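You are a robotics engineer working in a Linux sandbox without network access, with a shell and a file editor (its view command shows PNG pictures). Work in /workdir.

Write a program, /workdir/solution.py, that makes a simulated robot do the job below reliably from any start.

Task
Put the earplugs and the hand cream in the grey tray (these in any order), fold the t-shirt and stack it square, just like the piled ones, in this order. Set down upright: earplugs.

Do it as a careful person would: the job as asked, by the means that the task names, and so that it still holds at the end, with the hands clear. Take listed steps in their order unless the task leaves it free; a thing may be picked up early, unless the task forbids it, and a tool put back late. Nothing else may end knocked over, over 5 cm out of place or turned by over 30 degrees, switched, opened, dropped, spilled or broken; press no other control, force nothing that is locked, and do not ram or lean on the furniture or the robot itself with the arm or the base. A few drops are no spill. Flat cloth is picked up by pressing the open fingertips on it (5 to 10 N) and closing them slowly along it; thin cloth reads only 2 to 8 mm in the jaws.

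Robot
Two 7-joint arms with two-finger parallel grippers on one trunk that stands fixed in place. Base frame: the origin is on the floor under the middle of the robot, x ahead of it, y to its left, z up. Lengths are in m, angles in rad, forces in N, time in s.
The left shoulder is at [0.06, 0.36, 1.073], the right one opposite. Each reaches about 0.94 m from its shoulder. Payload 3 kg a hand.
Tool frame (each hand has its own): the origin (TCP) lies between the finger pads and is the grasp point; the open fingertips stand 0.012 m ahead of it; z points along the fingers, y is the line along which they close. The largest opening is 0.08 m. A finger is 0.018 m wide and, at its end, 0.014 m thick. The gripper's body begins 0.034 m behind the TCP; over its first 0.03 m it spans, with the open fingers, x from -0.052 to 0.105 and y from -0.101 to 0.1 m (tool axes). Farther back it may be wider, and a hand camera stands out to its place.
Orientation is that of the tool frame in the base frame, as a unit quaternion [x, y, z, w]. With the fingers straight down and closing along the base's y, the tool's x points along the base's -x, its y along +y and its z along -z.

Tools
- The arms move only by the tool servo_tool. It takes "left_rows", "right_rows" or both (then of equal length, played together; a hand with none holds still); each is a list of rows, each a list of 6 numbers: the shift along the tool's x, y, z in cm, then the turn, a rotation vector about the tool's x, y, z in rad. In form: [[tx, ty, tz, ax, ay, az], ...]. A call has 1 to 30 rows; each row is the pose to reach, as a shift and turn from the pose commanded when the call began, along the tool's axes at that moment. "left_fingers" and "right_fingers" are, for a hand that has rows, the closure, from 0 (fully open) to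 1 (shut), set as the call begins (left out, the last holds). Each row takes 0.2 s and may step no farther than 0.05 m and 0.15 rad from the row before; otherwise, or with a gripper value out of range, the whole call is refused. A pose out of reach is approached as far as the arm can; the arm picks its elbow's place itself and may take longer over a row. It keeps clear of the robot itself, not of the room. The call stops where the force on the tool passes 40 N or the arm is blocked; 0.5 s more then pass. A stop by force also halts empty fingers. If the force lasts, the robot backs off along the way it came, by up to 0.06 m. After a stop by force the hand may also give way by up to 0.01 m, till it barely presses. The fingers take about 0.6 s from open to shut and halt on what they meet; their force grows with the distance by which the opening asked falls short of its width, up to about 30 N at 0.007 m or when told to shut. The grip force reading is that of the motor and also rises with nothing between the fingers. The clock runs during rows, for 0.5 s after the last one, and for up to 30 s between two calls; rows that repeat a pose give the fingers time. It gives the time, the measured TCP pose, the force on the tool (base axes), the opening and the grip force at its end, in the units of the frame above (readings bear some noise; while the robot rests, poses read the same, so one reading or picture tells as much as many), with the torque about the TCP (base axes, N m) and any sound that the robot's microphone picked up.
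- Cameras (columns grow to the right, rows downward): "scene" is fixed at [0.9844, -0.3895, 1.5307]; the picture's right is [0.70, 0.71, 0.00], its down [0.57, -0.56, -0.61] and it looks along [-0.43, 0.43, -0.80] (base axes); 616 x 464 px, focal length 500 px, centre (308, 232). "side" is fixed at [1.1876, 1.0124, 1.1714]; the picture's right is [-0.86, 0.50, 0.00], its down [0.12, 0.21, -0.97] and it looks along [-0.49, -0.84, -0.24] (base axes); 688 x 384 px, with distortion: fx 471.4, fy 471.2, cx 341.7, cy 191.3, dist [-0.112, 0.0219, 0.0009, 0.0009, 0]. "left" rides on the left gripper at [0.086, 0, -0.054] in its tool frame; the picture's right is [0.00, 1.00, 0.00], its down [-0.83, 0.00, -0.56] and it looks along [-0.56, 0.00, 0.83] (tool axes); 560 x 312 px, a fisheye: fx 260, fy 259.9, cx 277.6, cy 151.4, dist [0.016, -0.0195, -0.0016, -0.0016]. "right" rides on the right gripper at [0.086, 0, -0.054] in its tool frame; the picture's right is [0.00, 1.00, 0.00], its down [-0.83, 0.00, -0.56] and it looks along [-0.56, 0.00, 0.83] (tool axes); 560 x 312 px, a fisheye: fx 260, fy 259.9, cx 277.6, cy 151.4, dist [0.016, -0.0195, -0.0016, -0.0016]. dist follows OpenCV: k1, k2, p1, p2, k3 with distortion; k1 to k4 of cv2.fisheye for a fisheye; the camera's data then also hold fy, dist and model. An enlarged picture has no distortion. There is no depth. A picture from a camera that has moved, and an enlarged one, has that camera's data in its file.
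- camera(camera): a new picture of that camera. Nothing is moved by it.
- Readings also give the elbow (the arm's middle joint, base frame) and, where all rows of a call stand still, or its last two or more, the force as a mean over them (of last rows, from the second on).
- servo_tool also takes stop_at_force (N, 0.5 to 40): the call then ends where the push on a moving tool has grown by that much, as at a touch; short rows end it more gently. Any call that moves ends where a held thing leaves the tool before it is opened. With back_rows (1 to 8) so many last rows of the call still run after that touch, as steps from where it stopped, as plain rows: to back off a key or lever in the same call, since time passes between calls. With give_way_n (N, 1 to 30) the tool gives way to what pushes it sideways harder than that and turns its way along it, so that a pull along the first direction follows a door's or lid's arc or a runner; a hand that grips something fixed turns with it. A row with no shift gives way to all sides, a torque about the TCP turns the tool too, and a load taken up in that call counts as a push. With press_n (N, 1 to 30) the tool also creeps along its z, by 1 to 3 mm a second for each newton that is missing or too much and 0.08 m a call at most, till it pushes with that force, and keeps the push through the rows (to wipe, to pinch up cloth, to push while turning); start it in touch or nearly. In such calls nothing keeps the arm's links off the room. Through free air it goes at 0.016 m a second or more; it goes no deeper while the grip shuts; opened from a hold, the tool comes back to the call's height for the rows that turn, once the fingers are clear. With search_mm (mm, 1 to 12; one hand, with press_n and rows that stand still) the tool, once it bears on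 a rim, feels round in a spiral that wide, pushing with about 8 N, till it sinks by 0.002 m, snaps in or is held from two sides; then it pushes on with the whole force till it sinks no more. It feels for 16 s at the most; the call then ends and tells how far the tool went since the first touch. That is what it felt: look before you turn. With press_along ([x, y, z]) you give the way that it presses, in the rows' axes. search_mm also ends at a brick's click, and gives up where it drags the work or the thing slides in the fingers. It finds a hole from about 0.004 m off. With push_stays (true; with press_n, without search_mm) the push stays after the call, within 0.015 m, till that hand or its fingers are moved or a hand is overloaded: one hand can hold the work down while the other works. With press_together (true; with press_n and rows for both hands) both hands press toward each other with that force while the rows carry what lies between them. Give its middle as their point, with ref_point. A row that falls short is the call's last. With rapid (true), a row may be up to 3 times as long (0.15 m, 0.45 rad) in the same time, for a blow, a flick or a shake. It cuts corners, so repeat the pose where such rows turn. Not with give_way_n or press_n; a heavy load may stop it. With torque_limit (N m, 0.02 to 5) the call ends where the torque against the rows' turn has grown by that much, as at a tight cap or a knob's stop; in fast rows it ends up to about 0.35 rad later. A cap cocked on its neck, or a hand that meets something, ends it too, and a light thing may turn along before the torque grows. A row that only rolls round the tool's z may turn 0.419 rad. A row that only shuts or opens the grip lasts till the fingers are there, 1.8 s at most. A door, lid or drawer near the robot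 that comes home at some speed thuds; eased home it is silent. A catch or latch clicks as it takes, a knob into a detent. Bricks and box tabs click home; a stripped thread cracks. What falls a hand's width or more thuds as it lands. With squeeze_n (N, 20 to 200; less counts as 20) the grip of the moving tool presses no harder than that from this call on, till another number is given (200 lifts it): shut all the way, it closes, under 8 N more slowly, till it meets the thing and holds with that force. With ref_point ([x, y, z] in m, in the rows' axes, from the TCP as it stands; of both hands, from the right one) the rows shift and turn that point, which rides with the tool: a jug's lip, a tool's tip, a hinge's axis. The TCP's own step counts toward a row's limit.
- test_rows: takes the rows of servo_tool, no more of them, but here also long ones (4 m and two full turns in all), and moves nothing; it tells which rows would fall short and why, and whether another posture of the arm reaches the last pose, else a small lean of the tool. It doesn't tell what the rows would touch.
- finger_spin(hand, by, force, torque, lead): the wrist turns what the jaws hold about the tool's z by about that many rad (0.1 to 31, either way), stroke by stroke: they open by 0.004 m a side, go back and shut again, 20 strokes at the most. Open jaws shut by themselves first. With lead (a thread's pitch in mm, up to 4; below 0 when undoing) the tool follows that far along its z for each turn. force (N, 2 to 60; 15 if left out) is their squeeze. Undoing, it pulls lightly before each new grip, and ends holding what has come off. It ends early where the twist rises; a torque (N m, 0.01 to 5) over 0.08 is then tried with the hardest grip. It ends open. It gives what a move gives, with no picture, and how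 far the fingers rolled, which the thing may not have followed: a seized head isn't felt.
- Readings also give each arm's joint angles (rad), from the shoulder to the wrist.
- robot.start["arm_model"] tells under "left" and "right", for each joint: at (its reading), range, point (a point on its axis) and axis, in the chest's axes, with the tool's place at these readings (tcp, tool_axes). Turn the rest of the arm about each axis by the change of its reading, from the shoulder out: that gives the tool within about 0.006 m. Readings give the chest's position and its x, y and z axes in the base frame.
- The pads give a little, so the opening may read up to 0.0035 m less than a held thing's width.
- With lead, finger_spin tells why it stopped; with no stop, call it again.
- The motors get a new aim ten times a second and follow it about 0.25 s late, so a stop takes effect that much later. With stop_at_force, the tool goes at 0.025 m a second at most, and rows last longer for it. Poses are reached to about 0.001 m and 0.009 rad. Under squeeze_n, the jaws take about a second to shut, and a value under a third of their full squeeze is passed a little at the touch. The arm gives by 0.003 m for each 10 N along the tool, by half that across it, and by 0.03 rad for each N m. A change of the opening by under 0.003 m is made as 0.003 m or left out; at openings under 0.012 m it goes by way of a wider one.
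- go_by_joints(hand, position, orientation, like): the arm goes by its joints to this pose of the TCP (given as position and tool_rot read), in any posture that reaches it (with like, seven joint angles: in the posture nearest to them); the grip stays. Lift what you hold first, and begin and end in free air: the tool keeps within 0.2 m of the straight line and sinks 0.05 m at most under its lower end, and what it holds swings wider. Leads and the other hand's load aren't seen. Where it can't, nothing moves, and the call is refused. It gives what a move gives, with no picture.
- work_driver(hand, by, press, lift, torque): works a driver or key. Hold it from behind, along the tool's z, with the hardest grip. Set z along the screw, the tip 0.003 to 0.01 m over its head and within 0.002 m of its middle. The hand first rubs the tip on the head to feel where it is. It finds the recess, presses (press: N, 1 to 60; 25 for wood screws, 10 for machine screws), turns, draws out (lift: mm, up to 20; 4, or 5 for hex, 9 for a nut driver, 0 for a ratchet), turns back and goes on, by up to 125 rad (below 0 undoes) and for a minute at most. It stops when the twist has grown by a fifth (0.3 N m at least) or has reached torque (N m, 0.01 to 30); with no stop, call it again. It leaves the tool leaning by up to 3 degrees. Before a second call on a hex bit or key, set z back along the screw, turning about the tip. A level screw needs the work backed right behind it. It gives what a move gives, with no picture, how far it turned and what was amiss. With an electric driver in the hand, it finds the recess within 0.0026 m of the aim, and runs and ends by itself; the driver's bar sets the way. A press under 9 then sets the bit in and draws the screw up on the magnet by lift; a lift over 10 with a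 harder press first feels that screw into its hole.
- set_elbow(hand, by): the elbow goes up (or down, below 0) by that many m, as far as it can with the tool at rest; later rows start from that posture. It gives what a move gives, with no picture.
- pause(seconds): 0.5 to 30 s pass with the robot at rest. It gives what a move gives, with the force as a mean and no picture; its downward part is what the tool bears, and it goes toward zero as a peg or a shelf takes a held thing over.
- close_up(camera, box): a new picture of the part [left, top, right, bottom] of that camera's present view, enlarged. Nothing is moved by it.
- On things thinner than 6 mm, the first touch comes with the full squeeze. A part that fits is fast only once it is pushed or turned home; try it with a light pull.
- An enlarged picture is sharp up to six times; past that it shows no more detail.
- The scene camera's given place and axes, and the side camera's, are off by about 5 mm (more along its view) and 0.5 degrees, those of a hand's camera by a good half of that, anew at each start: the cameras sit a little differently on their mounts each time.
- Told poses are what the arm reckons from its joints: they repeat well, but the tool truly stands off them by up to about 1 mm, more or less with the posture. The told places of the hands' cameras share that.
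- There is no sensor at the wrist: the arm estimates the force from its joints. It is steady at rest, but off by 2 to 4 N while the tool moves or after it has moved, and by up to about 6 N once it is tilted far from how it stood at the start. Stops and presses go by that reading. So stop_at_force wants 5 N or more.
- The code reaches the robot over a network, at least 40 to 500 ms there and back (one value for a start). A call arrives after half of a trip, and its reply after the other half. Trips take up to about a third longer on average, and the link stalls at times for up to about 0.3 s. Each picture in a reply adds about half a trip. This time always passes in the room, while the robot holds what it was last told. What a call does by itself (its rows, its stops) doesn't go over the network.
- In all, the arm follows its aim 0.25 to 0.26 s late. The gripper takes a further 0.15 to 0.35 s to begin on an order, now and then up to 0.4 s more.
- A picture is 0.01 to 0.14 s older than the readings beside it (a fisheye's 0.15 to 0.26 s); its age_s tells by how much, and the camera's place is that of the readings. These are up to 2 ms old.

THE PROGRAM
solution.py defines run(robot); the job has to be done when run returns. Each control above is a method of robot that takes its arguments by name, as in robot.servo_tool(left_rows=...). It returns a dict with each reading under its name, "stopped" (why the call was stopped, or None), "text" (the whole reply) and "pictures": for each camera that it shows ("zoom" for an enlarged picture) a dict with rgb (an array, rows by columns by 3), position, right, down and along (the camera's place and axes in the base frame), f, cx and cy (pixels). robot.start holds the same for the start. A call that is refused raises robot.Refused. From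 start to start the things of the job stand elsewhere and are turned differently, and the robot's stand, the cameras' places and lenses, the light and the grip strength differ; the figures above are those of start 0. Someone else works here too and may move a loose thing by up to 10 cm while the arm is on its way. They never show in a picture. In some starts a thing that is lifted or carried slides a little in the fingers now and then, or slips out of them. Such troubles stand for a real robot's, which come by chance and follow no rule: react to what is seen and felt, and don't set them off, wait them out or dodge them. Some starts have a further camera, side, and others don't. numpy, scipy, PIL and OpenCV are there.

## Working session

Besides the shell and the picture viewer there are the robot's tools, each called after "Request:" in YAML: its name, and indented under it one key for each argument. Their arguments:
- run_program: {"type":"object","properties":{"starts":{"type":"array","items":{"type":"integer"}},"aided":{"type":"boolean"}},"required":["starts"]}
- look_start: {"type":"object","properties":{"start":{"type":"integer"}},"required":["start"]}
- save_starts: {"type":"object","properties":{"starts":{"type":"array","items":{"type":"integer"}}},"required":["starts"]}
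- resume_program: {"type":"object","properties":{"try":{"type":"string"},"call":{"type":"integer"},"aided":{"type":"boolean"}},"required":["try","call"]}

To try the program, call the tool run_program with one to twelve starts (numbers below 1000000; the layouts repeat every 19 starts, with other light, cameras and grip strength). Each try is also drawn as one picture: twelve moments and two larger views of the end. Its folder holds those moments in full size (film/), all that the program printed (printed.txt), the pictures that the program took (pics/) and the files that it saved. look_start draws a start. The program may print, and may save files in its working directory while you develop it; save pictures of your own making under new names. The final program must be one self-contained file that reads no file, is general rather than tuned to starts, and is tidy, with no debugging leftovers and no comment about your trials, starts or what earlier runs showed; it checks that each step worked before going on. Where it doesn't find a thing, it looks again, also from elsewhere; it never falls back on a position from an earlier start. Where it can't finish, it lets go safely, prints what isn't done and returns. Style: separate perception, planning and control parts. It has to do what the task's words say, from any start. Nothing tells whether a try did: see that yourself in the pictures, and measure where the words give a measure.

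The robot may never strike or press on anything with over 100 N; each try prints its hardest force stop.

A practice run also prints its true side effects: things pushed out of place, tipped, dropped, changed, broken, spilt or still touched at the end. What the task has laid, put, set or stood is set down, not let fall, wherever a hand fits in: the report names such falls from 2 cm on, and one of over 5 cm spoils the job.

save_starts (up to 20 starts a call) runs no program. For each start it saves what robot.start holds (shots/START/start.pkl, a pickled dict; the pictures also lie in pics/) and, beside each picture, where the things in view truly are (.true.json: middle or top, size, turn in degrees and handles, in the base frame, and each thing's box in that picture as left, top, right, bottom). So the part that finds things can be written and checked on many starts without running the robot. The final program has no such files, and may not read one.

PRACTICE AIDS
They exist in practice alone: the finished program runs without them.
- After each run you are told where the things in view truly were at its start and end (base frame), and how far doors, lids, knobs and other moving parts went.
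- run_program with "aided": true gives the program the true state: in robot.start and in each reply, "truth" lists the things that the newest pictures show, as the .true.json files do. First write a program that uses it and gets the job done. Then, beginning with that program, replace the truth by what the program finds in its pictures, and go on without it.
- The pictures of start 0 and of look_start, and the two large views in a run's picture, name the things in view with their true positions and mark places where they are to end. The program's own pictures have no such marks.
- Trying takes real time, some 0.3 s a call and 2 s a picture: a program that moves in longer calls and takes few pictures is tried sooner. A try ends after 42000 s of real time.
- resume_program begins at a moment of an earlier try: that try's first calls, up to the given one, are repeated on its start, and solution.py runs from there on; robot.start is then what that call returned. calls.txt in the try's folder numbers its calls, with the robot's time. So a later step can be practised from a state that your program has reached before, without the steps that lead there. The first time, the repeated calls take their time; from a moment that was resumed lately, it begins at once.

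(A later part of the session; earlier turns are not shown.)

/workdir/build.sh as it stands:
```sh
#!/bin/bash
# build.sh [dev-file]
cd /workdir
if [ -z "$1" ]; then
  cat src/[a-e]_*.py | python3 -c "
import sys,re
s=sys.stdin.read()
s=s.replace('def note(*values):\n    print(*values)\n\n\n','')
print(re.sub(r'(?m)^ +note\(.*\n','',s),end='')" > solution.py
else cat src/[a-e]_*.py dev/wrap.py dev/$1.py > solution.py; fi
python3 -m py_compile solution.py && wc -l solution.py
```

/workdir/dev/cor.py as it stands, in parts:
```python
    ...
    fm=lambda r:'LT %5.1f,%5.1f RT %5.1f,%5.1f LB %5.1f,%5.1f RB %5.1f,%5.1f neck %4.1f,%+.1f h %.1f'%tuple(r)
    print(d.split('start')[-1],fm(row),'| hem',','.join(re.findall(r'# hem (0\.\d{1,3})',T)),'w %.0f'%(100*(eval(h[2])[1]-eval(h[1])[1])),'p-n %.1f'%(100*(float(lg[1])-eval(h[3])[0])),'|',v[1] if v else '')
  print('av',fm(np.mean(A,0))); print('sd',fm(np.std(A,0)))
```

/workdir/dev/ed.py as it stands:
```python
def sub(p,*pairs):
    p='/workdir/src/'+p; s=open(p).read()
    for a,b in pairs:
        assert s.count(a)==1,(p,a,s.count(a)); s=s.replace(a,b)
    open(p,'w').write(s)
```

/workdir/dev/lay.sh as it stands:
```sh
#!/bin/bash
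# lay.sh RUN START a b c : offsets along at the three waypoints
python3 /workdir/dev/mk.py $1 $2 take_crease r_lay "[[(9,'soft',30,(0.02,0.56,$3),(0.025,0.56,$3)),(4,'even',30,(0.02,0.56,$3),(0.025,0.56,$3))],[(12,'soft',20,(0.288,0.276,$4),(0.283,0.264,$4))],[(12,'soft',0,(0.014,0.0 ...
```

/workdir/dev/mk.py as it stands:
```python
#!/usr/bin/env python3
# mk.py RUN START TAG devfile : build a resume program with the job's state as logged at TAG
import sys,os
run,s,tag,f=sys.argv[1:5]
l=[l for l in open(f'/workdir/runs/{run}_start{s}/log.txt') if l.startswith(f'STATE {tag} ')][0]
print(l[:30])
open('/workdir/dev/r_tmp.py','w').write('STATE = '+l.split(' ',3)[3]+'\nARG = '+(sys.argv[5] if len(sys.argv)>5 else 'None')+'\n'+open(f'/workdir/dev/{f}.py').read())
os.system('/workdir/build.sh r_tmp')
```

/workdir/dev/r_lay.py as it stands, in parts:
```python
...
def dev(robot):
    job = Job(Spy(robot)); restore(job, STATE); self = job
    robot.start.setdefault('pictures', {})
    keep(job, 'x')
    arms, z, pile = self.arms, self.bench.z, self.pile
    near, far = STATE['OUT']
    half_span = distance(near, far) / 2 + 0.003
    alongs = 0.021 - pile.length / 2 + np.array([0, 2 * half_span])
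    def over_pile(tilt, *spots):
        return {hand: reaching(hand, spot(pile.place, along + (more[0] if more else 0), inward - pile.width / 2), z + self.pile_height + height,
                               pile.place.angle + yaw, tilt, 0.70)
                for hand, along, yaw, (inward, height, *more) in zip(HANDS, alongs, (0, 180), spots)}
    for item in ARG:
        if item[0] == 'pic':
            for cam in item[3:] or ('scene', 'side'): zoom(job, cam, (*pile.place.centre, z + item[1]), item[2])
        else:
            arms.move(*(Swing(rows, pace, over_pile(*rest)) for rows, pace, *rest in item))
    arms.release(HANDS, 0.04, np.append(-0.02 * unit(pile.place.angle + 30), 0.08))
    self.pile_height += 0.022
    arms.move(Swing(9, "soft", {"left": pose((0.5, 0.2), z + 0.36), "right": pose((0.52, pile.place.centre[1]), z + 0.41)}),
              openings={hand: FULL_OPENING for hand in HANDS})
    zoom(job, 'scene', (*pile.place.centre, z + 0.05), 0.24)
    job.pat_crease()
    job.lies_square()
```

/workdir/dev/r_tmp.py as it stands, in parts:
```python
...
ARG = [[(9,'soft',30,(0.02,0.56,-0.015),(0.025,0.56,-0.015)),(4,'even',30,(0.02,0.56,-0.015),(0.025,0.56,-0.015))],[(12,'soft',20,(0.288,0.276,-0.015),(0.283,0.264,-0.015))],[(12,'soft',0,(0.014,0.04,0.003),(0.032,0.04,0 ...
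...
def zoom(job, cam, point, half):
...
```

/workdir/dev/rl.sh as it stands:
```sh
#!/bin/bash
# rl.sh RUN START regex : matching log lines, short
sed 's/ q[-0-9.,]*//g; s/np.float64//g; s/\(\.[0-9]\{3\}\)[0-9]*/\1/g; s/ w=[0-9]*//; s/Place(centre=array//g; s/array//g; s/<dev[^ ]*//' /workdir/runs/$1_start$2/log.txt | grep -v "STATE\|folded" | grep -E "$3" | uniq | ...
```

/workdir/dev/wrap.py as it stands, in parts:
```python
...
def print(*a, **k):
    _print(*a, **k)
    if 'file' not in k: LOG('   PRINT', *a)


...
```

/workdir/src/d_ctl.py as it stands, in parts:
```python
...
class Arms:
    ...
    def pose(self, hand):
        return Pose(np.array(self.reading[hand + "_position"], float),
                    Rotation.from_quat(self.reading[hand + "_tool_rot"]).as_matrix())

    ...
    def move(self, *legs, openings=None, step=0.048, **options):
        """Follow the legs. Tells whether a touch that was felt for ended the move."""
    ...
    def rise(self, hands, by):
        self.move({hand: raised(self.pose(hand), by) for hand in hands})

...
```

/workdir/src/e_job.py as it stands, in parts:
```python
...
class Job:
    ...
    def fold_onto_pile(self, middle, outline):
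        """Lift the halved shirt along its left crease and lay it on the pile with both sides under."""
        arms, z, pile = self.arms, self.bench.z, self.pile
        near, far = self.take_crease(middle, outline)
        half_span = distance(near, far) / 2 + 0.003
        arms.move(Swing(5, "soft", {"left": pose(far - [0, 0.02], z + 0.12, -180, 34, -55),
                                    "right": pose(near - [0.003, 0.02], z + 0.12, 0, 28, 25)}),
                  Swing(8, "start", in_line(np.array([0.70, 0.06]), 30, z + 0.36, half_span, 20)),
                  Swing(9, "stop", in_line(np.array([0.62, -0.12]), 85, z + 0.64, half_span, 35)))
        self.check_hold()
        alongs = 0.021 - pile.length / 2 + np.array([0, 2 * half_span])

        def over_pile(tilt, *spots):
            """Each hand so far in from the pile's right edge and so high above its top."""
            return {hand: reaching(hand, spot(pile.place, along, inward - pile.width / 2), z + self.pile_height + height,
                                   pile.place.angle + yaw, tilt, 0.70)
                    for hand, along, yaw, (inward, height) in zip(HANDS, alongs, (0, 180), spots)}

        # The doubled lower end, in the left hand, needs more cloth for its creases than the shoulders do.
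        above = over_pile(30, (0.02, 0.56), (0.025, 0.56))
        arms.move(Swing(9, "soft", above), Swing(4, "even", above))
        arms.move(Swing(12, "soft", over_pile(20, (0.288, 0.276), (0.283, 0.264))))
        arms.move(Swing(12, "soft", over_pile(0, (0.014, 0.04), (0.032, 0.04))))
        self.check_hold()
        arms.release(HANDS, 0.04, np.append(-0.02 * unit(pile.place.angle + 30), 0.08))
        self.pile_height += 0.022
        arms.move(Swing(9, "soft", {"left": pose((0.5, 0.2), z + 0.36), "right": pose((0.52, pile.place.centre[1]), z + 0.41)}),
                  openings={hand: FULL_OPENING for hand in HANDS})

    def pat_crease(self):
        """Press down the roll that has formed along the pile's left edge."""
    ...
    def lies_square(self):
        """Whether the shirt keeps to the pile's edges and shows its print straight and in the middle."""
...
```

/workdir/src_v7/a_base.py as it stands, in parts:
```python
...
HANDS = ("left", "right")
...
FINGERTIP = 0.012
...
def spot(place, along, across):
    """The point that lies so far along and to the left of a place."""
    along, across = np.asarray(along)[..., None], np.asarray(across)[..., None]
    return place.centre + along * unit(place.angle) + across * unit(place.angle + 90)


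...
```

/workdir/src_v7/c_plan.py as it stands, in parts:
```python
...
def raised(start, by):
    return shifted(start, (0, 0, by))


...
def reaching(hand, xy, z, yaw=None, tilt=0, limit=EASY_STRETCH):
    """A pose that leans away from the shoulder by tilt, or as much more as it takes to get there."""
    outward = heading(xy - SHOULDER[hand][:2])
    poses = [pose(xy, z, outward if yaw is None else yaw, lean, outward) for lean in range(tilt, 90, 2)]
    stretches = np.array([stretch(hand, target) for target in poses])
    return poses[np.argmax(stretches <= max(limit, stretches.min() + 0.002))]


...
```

Request:
resume_program:
  try: "057_start168"
  call: 131
  aided: true

```text
start 168: the program ran to its end; ended at 277 s after 16 calls; force stops 0; side effects: tee pile was pushed out of place; picture: runs/062_start168/film.png
truly, at the start (base frame, m): earplugs middle [0.603, 0.159, 0.763], turned -19.0 degrees; grey tray top [0.76, 0.27, 0.744], turned -86.0 degrees; hand cream middle [0.683, 0.085, 0.755], turned 10.0 degrees; work t-shirt middle [0.79, -0.241, 0.757], its own corners (two of the hem, then the upper outer ends) [[0.758, -0.388, 0.742], [0.78, -0.382, 0.741], [0.596, -0.181, 0.741], [0.687, -0.274, 0.746]], the middle of its top edge [0.854, 0.012, 0.746], 32% lying open; grey tray middle [0.76, 0.27, 0.752], turned -86.0 degrees
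truly, at the end (base frame, m): earplugs middle [0.795, 0.467, 0.767], turned -19.0 degrees; grey tray top [0.76, 0.467, 0.744], turned -90.0 degrees; hand cream middle [0.74, 0.465, 0.759], turned 10.0 degrees; work t-shirt middle [0.633, -0.427, 0.792], its own corners (two of the hem, then the upper outer ends) [[0.667, -0.533, 0.781], [0.678, -0.579, 0.781], [0.7, -0.458, 0.789], [0.581, -0.436, 0.78]], the middle of its top edge [0.731, -0.58, 0.781], 27% lying open; folded work t-shirt middle [0.65, -0.449, 0.769], turned -150.0 degrees; folded work t-shirt middle [0.637, -0.453, 0.749], turned -153.0 degrees
```

```bash
cd /workdir; dev/lay.sh 057 168 -0.015 -0.015 0.003
```

```text
1493 solution.py
STATE take_crease 130 {'bench'
```

Request:
resume_program:
  try: "057_start168"
  call: 131
  aided: true

```text
start 168: the program ran to its end; ended at 276 s after 16 calls; force stops 0; side effects: tee pile was pushed out of place; picture: runs/063_start168/film.png
truly, at the start (base frame, m): earplugs middle [0.603, 0.159, 0.763], turned -19.0 degrees; grey tray top [0.76, 0.27, 0.744], turned -86.0 degrees; hand cream middle [0.683, 0.085, 0.755], turned 10.0 degrees; work t-shirt middle [0.79, -0.241, 0.757], its own corners (two of the hem, then the upper outer ends) [[0.758, -0.388, 0.742], [0.78, -0.382, 0.741], [0.596, -0.181, 0.741], [0.687, -0.274, 0.746]], the middle of its top edge [0.854, 0.012, 0.746], 32% lying open; grey tray middle [0.76, 0.27, 0.752], turned -86.0 degrees
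truly, at the end (base frame, m): earplugs middle [0.795, 0.467, 0.767], turned -19.0 degrees; grey tray top [0.76, 0.467, 0.744], turned -90.0 degrees; hand cream middle [0.74, 0.465, 0.759], turned 10.0 degrees; work t-shirt middle [0.632, -0.421, 0.792], its own corners (two of the hem, then the upper outer ends) [[0.673, -0.53, 0.781], [0.682, -0.57, 0.781], [0.69, -0.444, 0.788], [0.583, -0.446, 0.78]], the middle of its top edge [0.733, -0.572, 0.781], 27% lying open; folded work t-shirt middle [0.65, -0.449, 0.769], turned -150.0 degrees; folded work t-shirt middle [0.637, -0.453, 0.749], turned -153.0 degrees
```

```bash
cd /workdir && python3 - <<'EOF'
s=open('dev/cor.py').read()
s=s.replace("    print(d.split('start')[-1],fm(row),'| hem'","    if not h: print(d.split('/')[-1],fm(row)); continue\n    print(d.split('start')[-1],fm(row),'| hem'")
s=s.replace("  print('av',fm(np.mean(A,0))); print('sd',fm(np.std(A,0)))","  if len(A)>1: print('av',fm(np.mean(A,0))); print('sd',fm(np.std(A,0)))")
open('dev/cor.py','w').write(s)
EOF
python3 dev/cor.py 061 062 063; python3 dev/pv.py 057 057:168,061:168,062:168,063:168 "lies_square,0.80" 0
```

```text
061_start168 LT  13.3, 12.3 RT  13.8,-13.6 LB -17.2, 11.3 RB -17.9,-13.6 neck 14.9,+0.5 h 5.2
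062_start168 LT  14.0, 11.5 RT  14.3,-13.4 LB -15.7, 13.1 RB -17.5,-13.7 neck 15.4,+0.5 h 5.8
063_start168 LT  12.6, 13.0 RT  14.6,-12.3 LB -18.4, 12.8 RB -17.5,-13.3 neck 14.8,+1.0 h 4.0
```

View /workdir/v/o.png

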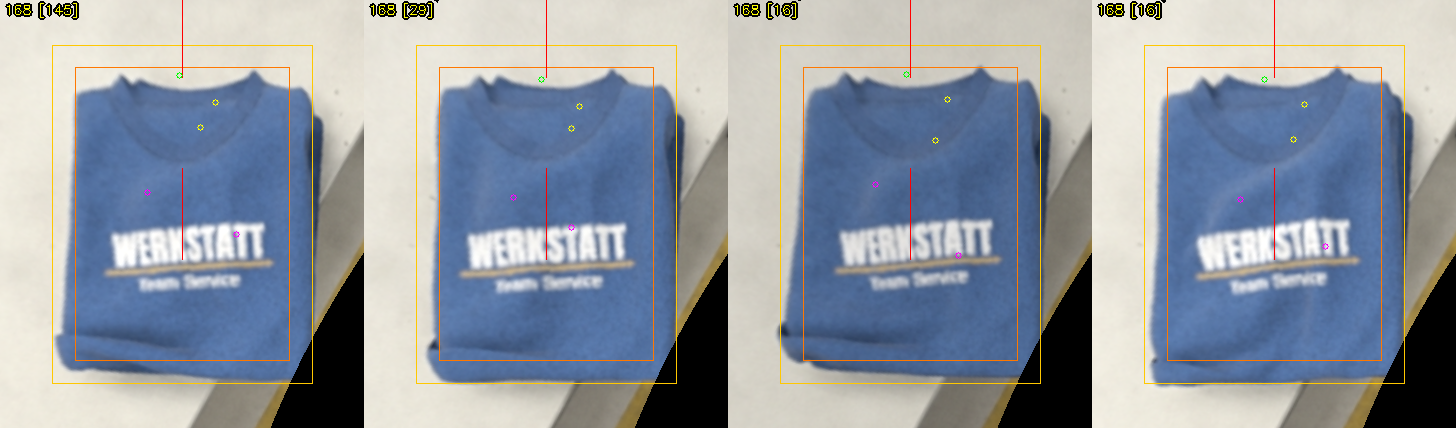

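```bash
cd /workdir && dev/lay.sh 057 168 0.03 -0.012 0.003
```

```text
1493 solution.py
STATE take_crease 130 {'bench'
```

Request:
resume_program:
  try: "057_start168"
  call: 131
  aided: true

```text
start 168: the program ran to its end; ended at 279 s after 16 calls; force stops 0; side effects: tee pile was pushed out of place; picture: runs/064_start168/film.png
truly, at the start (base frame, m): earplugs middle [0.603, 0.159, 0.763], turned -19.0 degrees; grey tray top [0.76, 0.27, 0.744], turned -86.0 degrees; hand cream middle [0.683, 0.085, 0.755], turned 10.0 degrees; work t-shirt middle [0.79, -0.241, 0.757], its own corners (two of the hem, then the upper outer ends) [[0.758, -0.388, 0.742], [0.78, -0.382, 0.741], [0.596, -0.181, 0.741], [0.687, -0.274, 0.746]], the middle of its top edge [0.854, 0.012, 0.746], 32% lying open; grey tray middle [0.76, 0.27, 0.752], turned -86.0 degrees
truly, at the end (base frame, m): earplugs middle [0.795, 0.467, 0.767], turned -19.0 degrees; grey tray top [0.76, 0.467, 0.744], turned -90.0 degrees; hand cream middle [0.74, 0.465, 0.759], turned 10.0 degrees; work t-shirt middle [0.634, -0.428, 0.793], its own corners (two of the hem, then the upper outer ends) [[0.687, -0.546, 0.781], [0.681, -0.572, 0.781], [0.693, -0.445, 0.788], [0.6, -0.465, 0.791]], the middle of its top edge [0.733, -0.575, 0.781], 27% lying open; folded work t-shirt middle [0.65, -0.449, 0.769], turned -150.0 degrees; folded work t-shirt middle [0.637, -0.453, 0.749], turned -153.0 degrees
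```

```bash
cd /workdir && python3 dev/mk.py 057 168 take_crease r_lay "[[(9,'soft',30,(-0.03,0.56),(-0.03,0.56)),(4,'even',30,(-0.03,0.56),(-0.03,0.56))],[(5,'start',26,(-0.01,0.385),(-0.01,0.385)),(6,'even',23,(0.24,0.345),(0.24,0.34)),(3,'stop',20,(0.288,0.276),(0.283,0.264))],[(12,'soft',0,(0.014,0.04),(0.032,0.04))]]"
```

```text
1493 solution.py
STATE take_crease 130 {'bench'
```

Request:
resume_program:
  try: "057_start168"
  call: 131
  aided: true

```text
start 168: the program ran to its end; ended at 281 s after 16 calls; force stops 0; side effects: tee pile was pushed out of place; picture: runs/065_start168/film.png
truly, at the start (base frame, m): earplugs middle [0.603, 0.159, 0.763], turned -19.0 degrees; grey tray top [0.76, 0.27, 0.744], turned -86.0 degrees; hand cream middle [0.683, 0.085, 0.755], turned 10.0 degrees; work t-shirt middle [0.79, -0.241, 0.757], its own corners (two of the hem, then the upper outer ends) [[0.758, -0.388, 0.742], [0.78, -0.382, 0.741], [0.596, -0.181, 0.741], [0.687, -0.274, 0.746]], the middle of its top edge [0.854, 0.012, 0.746], 32% lying open; grey tray middle [0.76, 0.27, 0.752], turned -86.0 degrees
truly, at the end (base frame, m): earplugs middle [0.795, 0.467, 0.767], turned -19.0 degrees; grey tray top [0.76, 0.467, 0.744], turned -90.0 degrees; hand cream middle [0.74, 0.465, 0.759], turned 10.0 degrees; work t-shirt middle [0.626, -0.432, 0.793], its own corners (two of the hem, then the upper outer ends) [[0.667, -0.558, 0.781], [0.681, -0.571, 0.781], [0.691, -0.45, 0.788], [0.56, -0.512, 0.78]], the middle of its top edge [0.734, -0.572, 0.781], 26% lying open; folded work t-shirt middle [0.65, -0.449, 0.769], turned -150.0 degrees; folded work t-shirt middle [0.637, -0.453, 0.749], turned -153.0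 degrees
```

```bash
cd /workdir && python3 dev/cor.py 064 065; python3 dev/pv.py 057 057:168,064:168,065:168 "lies_square,0.80" 0
```

```text
064_start168 LT  12.7, 13.4 RT  14.7,-12.4 LB -17.4, 12.2 RB -17.4,-13.4 neck 15.1,+0.9 h 3.9
065_start168 LT  14.0, 12.0 RT  14.6,-12.0 LB -17.9, 10.4 RB -17.6,-13.5 neck 14.9,+1.1 h 4.5
```

View /workdir/v/o.png

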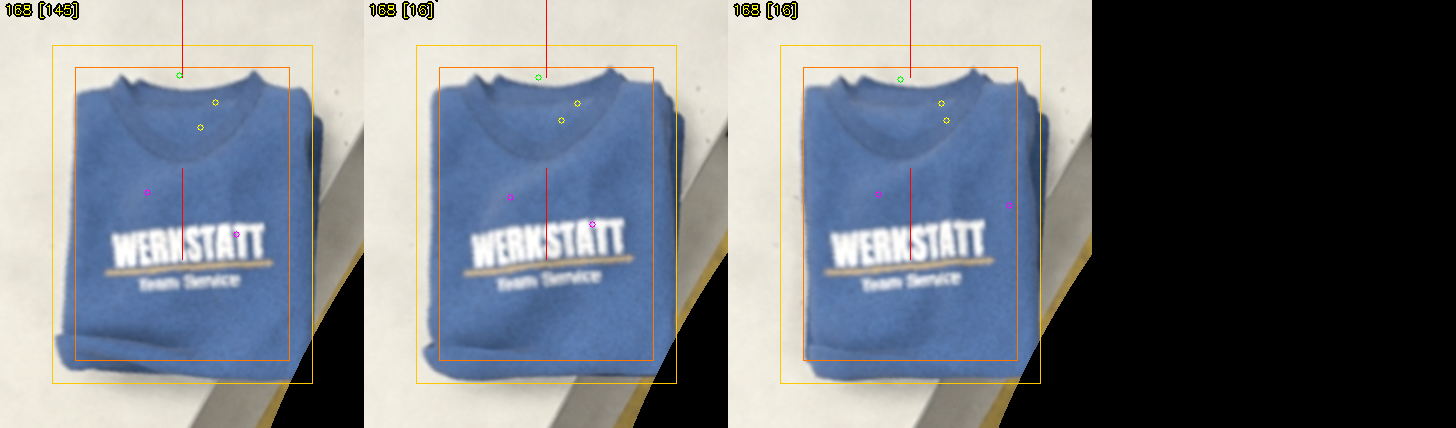

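```bash
cd /workdir && python3 dev/mk.py 057 168 take_crease r_lay "[[(9,'soft',30,(0.02,0.56),(0.025,0.56)),(4,'even',30,(0.02,0.56),(0.025,0.56))],[(6,'start',26,(0.10,0.37),(0.115,0.375)),(5,'even',23,(0.285,0.335),(0.27,0.33)),(3,'stop',20,(0.295,0.276),(0.283,0.264))],[(12,'soft',0,(0.014,0.04),(0.032,0.04))]]"
```

```text
1493 solution.py
STATE take_crease 130 {'bench'
```

Request:
resume_program:
  try: "057_start168"
  call: 131
  aided: true

```text
start 168: the program ran to its end; ended at 277 s after 16 calls; force stops 0; side effects: tee pile was pushed out of place; picture: runs/066_start168/film.png
truly, at the start (base frame, m): earplugs middle [0.603, 0.159, 0.763], turned -19.0 degrees; grey tray top [0.76, 0.27, 0.744], turned -86.0 degrees; hand cream middle [0.683, 0.085, 0.755], turned 10.0 degrees; work t-shirt middle [0.79, -0.241, 0.757], its own corners (two of the hem, then the upper outer ends) [[0.758, -0.388, 0.742], [0.78, -0.382, 0.741], [0.596, -0.181, 0.741], [0.687, -0.274, 0.746]], the middle of its top edge [0.854, 0.012, 0.746], 32% lying open; grey tray middle [0.76, 0.27, 0.752], turned -86.0 degrees
truly, at the end (base frame, m): earplugs middle [0.795, 0.467, 0.767], turned -19.0 degrees; grey tray top [0.76, 0.467, 0.744], turned -90.0 degrees; hand cream middle [0.74, 0.465, 0.759], turned 10.0 degrees; work t-shirt middle [0.63, -0.431, 0.792], its own corners (two of the hem, then the upper outer ends) [[0.676, -0.556, 0.781], [0.679, -0.578, 0.781], [0.702, -0.451, 0.788], [0.584, -0.484, 0.78]], the middle of its top edge [0.731, -0.576, 0.781], 26% lying open; folded work t-shirt middle [0.65, -0.449, 0.769], turned -150.0 degrees; folded work t-shirt middle [0.637, -0.453, 0.749], turned -153.0 degrees
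```

```bash
cd /workdir && python3 dev/cor.py 066; python3 dev/pv.py 057 057:168,065:168,066:168 "lies_square,0.80" 0
```

```text
066_start168 LT  13.5, 12.6 RT  14.3,-12.8 LB -16.8, 11.2 RB -17.9,-13.4 neck 15.0,+0.7 h 4.9
```

View /workdir/v/o.png

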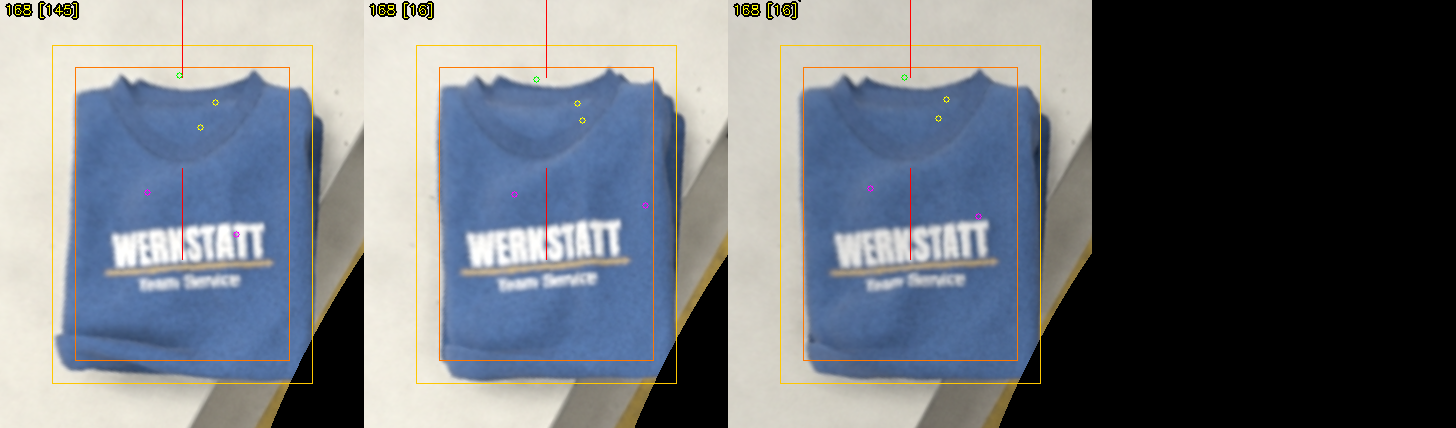

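```bash
cd /workdir && python3 dev/mk.py 057 168 take_crease r_lay "[[(9,'soft',30,(0.03,0.56,0.012),(0.035,0.56,0.012)),(4,'even',30,(0.03,0.56,0.012),(0.035,0.56,0.012))],[(6,'start',26,(0.10,0.37,0.012),(0.115,0.375,0.012)),(6,'even',23,(0.31,0.335,-0.002),(0.275,0.33,-0.002)),(3,'stop',20,(0.31,0.276,-0.005),(0.283,0.264,-0.005))],[(12,'soft',0,(0.014,0.04,0.003),(0.032,0.04,0.003))]]"
```

```text
1493 solution.py
STATE take_crease 130 {'bench'
```

Request:
resume_program:
  try: "057_start168"
  call: 131
  aided: true

```text
start 168: the program ran to its end; ended at 277 s after 16 calls; force stops 0; side effects: tee pile was pushed out of place; picture: runs/067_start168/film.png
truly, at the start (base frame, m): earplugs middle [0.603, 0.159, 0.763], turned -19.0 degrees; grey tray top [0.76, 0.27, 0.744], turned -86.0 degrees; hand cream middle [0.683, 0.085, 0.755], turned 10.0 degrees; work t-shirt middle [0.79, -0.241, 0.757], its own corners (two of the hem, then the upper outer ends) [[0.758, -0.388, 0.742], [0.78, -0.382, 0.741], [0.596, -0.181, 0.741], [0.687, -0.274, 0.746]], the middle of its top edge [0.854, 0.012, 0.746], 32% lying open; grey tray middle [0.76, 0.27, 0.752], turned -86.0 degrees
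truly, at the end (base frame, m): earplugs middle [0.795, 0.467, 0.767], turned -19.0 degrees; grey tray top [0.76, 0.467, 0.744], turned -90.0 degrees; hand cream middle [0.74, 0.465, 0.759], turned 10.0 degrees; work t-shirt middle [0.634, -0.428, 0.792], its own corners (two of the hem, then the upper outer ends) [[0.686, -0.543, 0.781], [0.679, -0.574, 0.781], [0.691, -0.448, 0.788], [0.605, -0.467, 0.791]], the middle of its top edge [0.731, -0.577, 0.781], 27% lying open; folded work t-shirt middle [0.65, -0.449, 0.769], turned -150.0 degrees; folded work t-shirt middle [0.637, -0.453, 0.749], turned -153.0 degrees
```

```bash
cd /workdir && python3 dev/cor.py 067; dev/rl.sh 067 168 "^\[[123]\]"; python3 dev/pv.py 057 057:168,066:168,067:168 "lies_square,0.80" 0;  python3 - <<'EOF'
import cv2,glob,numpy as np
a=cv2.imread('/workdir/v/o.png'); b=np.hstack([cv2.resize(cv2.imread(sorted(glob.glob(f'/workdir/runs/{r}_start168/pics/*zoom.png'))[-1]),(a.shape[1]//3,273)) for r in ('061','066','067')])
cv2.imwrite('/workdir/v/o.png',np.vstack([a,b]))
EOF
```

```text
067_start168 LT  13.0, 13.5 RT  14.7,-12.7 LB -16.9, 12.4 RB -17.7,-13.6 neck 15.1,+0.6 h 4.6
[1] dev<<module><_run_code 13 t=251.8 | l 0.482,-0.373,1.337 F0,1,-0 o5.0 g22 | r 0.602,-0.590,1.337 F0,1,-1 o6.2 g5
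[2] dev<<module><_run_code 15 t=255.4 | l 0.718,-0.224,1.052 F-0,0,2 o5.0 g21 | r 0.813,-0.459,1.041 F0,0,0 o6.2 g6
[3] dev<<module><_run_code 12 t=258.4 | l 0.461,-0.371,0.817 F1,-0,3 o5.0 g22 | r 0.595,-0.585,0.818 F3,-1,1 o5.0 g21Traceback (most recent call last):
  File "<stdin>", line 3, in <module>
    return _nx.concatenate(arrs, 0, dtype=dtype, casting=casting)
           ~~~~~~~~~~~~~~~^^^^^^^^^^^^^^^^^^^^^^^^^^^^^^^^^^^^^^^
ValueError: all the input array dimensions except for the concatenation axis must match exactly, but along dimension 1, the array at index 0 has size 1456 and the array at index 1 has size 1455
```

```bash
cd /workdir && C=3 python3 dev/pv.py 057 057:168,066:168,067:168 "lies_square,0.80" 0;  python3 - <<'EOF'
import cv2,glob,numpy as np
a=cv2.imread('/workdir/v/o.png')
def crop(i): h,w=i.shape[:2]; return i[h//4:,:int(w*0.6)]
b=np.hstack([cv2.resize(crop(cv2.imread(sorted(glob.glob(f'/workdir/runs/{r}_start168/pics/*zoom.png'))[-1])),(a.shape[1]//3,330)) for r in ('061','066','067')])
cv2.imwrite('/workdir/v/o.png',np.vstack([a,b]))
EOF
```

```text
(no output)
```

View /workdir/v/o.png

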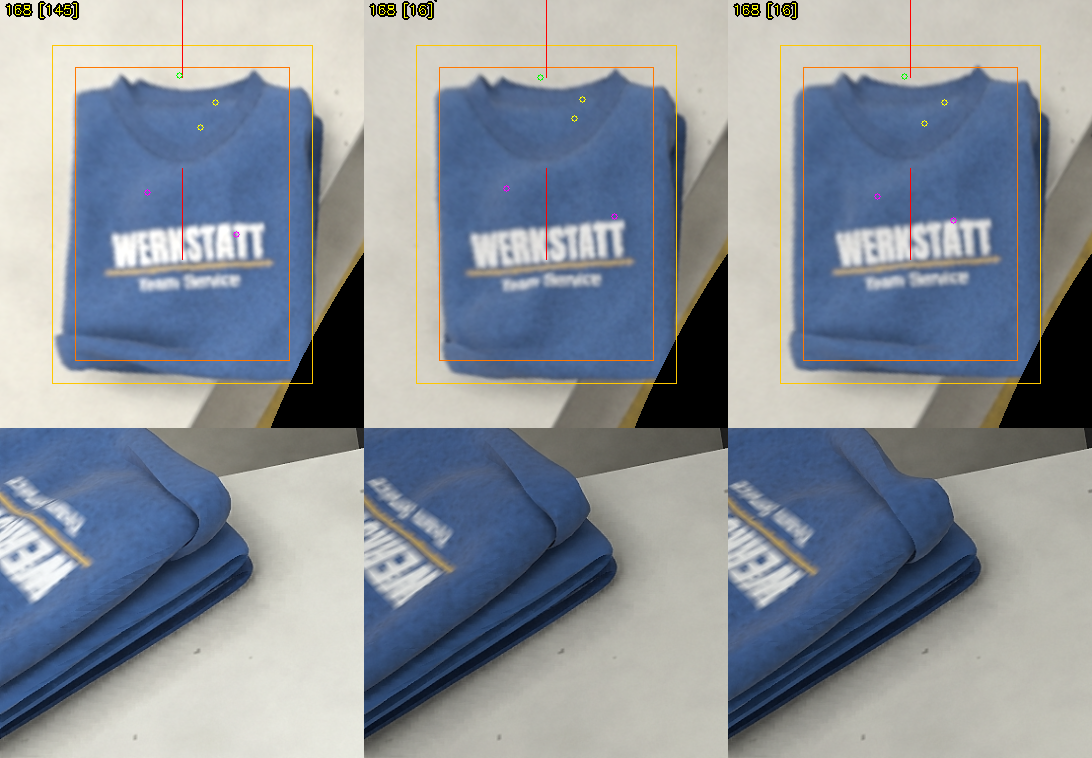

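```bash
cd /workdir && python3 - <<'EOF'
s=open('dev/r_lay.py').read()
s=s.replace("    for item in ARG:\n","    for item in ARG:\n        if item[0] == 'stroke': continue\n")
s=s.replace("    job.pat_crease()\n","""    for _, across, opening, gap, a0, a1 in [i for i in ARG if i[0] == 'stroke']:
        place, top = self.pile.place, self.bench.z + self.pile_height
        first, last = (pose(spot(place, along, self.pile.width / 2 - across), top + FINGERTIP + gap, place.angle + 180) for along in (a0, a1))
        arms.move(*({"right": raised(first, g)} for g in (0.09, 0.04, 0.012, 0)), openings={"right": opening})
        arms.move({"right": last}, step=0.012)
        arms.rise(["right"], 0.09)
        job.lies_square()
        zoom(job, 'scene', (*pile.place.centre, z + 0.05), 0.24)
    if ARG[-1][0] == 'stroke': return
    job.pat_crease()
""")
open('dev/r_lay.py','w').write(s)
open('dev/zz.py','w').write('''import cv2,glob,sys,os,numpy as np
r,s=sys.argv[1:3]; fs=sorted(glob.glob(f'/workdir/runs/{r}_start{s}/pics/*zoom.png')); n=len(fs)
os.system(f'C={n} python3 /workdir/dev/pv.py {r} {s} lies_square,0.80 '+','.join(map(str,[99,*range(n-1)])))
a=cv2.imread('/workdir/v/o.png')
def crop(i): h,w=i.shape[:2]; return i[h//6:,:int(w*0.6)] if s=='168' else i
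b=np.hstack([cv2.resize(crop(cv2.imread(f)),(a.shape[1]//n,350 if s=='168' else 273),interpolation=cv2.INTER_AREA) for f in fs])
cv2.imwrite('/workdir/v/o.png',np.vstack([a,b]))
''')
EOF
echo "[(9,'soft',30,(0.02,0.56),(0.025,0.56)),(4,'even',30,(0.02,0.56),(0.025,0.56))],[(12,'soft',20,(0.288,0.276),(0.283,0.264))],[(12,'soft',0,(0.014,0.04),(0.032,0.04))]" > dev/base.txt
python3 dev/mk.py 057 168 take_crease r_lay "[$(cat dev/base.txt),('stroke',0.04,0.025,0.004,-0.07,-0.2),('stroke',0.04,0.025,-0.002,-0.07,-0.2)]"
```

```text
1503 solution.py
STATE take_crease 130 {'bench'
```

Request:
resume_program:
  try: "057_start168"
  call: 131
  aided: true

```text
start 168: the program ran to its end; ended at 288 s after 20 calls; force stops 0; side effects: tee pile was pushed out of place; picture: runs/068_start168/film.png
truly, at the start (base frame, m): earplugs middle [0.603, 0.159, 0.763], turned -19.0 degrees; grey tray top [0.76, 0.27, 0.744], turned -86.0 degrees; hand cream middle [0.683, 0.085, 0.755], turned 10.0 degrees; work t-shirt middle [0.79, -0.241, 0.757], its own corners (two of the hem, then the upper outer ends) [[0.758, -0.388, 0.742], [0.78, -0.382, 0.741], [0.596, -0.181, 0.741], [0.687, -0.274, 0.746]], the middle of its top edge [0.854, 0.012, 0.746], 32% lying open; grey tray middle [0.76, 0.27, 0.752], turned -86.0 degrees
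truly, at the end (base frame, m): earplugs middle [0.795, 0.467, 0.767], turned -19.0 degrees; grey tray top [0.76, 0.467, 0.744], turned -90.0 degrees; hand cream middle [0.74, 0.465, 0.759], turned 10.0 degrees; work t-shirt middle [0.619, -0.354, 0.789], its own corners (two of the hem, then the upper outer ends) [[0.704, -0.442, 0.781], [0.715, -0.476, 0.781], [0.677, -0.354, 0.788], [0.587, -0.412, 0.781]], the middle of its top edge [0.762, -0.446, 0.781], 24% lying open; folded work t-shirt middle [0.65, -0.449, 0.769], turned -150.0 degrees; folded work t-shirt middle [0.637, -0.453, 0.749], turned -153.0 degrees
```

```bash
cd /workdir && python3 dev/cor.py 068; dev/rl.sh 068 168 "^\[[0-9]*\] dev" | tail -7;  python3 dev/zz.py 068 168
```

```text
068_start168 LT  -1.7, 19.4 RT   9.9, -2.1 LB -27.6,  7.5 RB -18.7,-14.5 neck  5.3,+9.8 h 4.2
[2] dev<<module><_run_code 12 t=254.8 | l 0.701,-0.239,1.053 F-2,-1,2 o5.0 g21 | r 0.816,-0.464,1.042 F0,1,1 o6.2 g6
[3] dev<<module><_run_code 12 t=257.7 | l 0.461,-0.368,0.816 F1,1,3 o5.0 g22 | r 0.593,-0.583,0.818 F3,-0,2 o5.0 g21
[6] dev<<module><_run_code 9 t=264.0 | l 0.499,0.198,1.101 F1,-1,-0 o80.0 g0 | r 0.520,-0.440,1.151 F2,-1,2 o80.0 g0
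[9] dev<<module><_run_code 19 t=268.6 | r 0.684,-0.334,0.814 F2,-0,2 o24.8 g0
[10] dev<<module><_run_code 11 t=271.4 | r 0.624,-0.218,0.814 F2,-2,-0 o24.8 g0
[15] dev<<module><_run_code 19 t=280.7 | r 0.684,-0.334,0.808 F2,-0,1 o24.5 g0
[16] dev<<module><_run_code 11 t=283.4 | r 0.623,-0.219,0.809 F2,-2,-0 o24.5 g0
```

```bash
cd /workdir && python3 - <<'EOF'
exec(open('/workdir/dev/ed.py').read())
sub('e_job.py',
('''        alongs = 0.021 - pile.length / 2 + np.array([0, 2 * half_span])

        def over_pile(tilt, *spots):
            """Each hand so far in from the pile's right edge and so high above its top."""
            return {hand: reaching(hand, spot(pile.place, along, inward - pile.width / 2), z + self.pile_height + height,
                                   pile.place.angle + yaw, tilt, 0.70)
                    for hand, along, yaw, (inward, height) in zip(HANDS, alongs, (0, 180), spots)}
''','''        corner = pile.place._replace(centre=spot(pile.place, -pile.length / 2, -pile.width / 2))

        def over_pile(tilt, along, *spots):
            """Each hand so far in from the pile's right edge and so high above its top."""
            return {hand: reaching(hand, spot(corner, along + farther, inward), z + self.pile_height + height,
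                                   corner.angle + yaw, tilt, 0.70)
                    for hand, farther, yaw, (inward, height) in zip(HANDS, (0, 2 * half_span), (0, 180), spots)}
'''),
('over_pile(30, (0.02','over_pile(30, 0.03, (0.02'),
('over_pile(20, (0.288','over_pile(20, 0.016, (0.288'),
('over_pile(0, (0.014','over_pile(0, 0.024, (0.014'))
EOF
./build.sh r_full
```

```text
1458 solution.py
```

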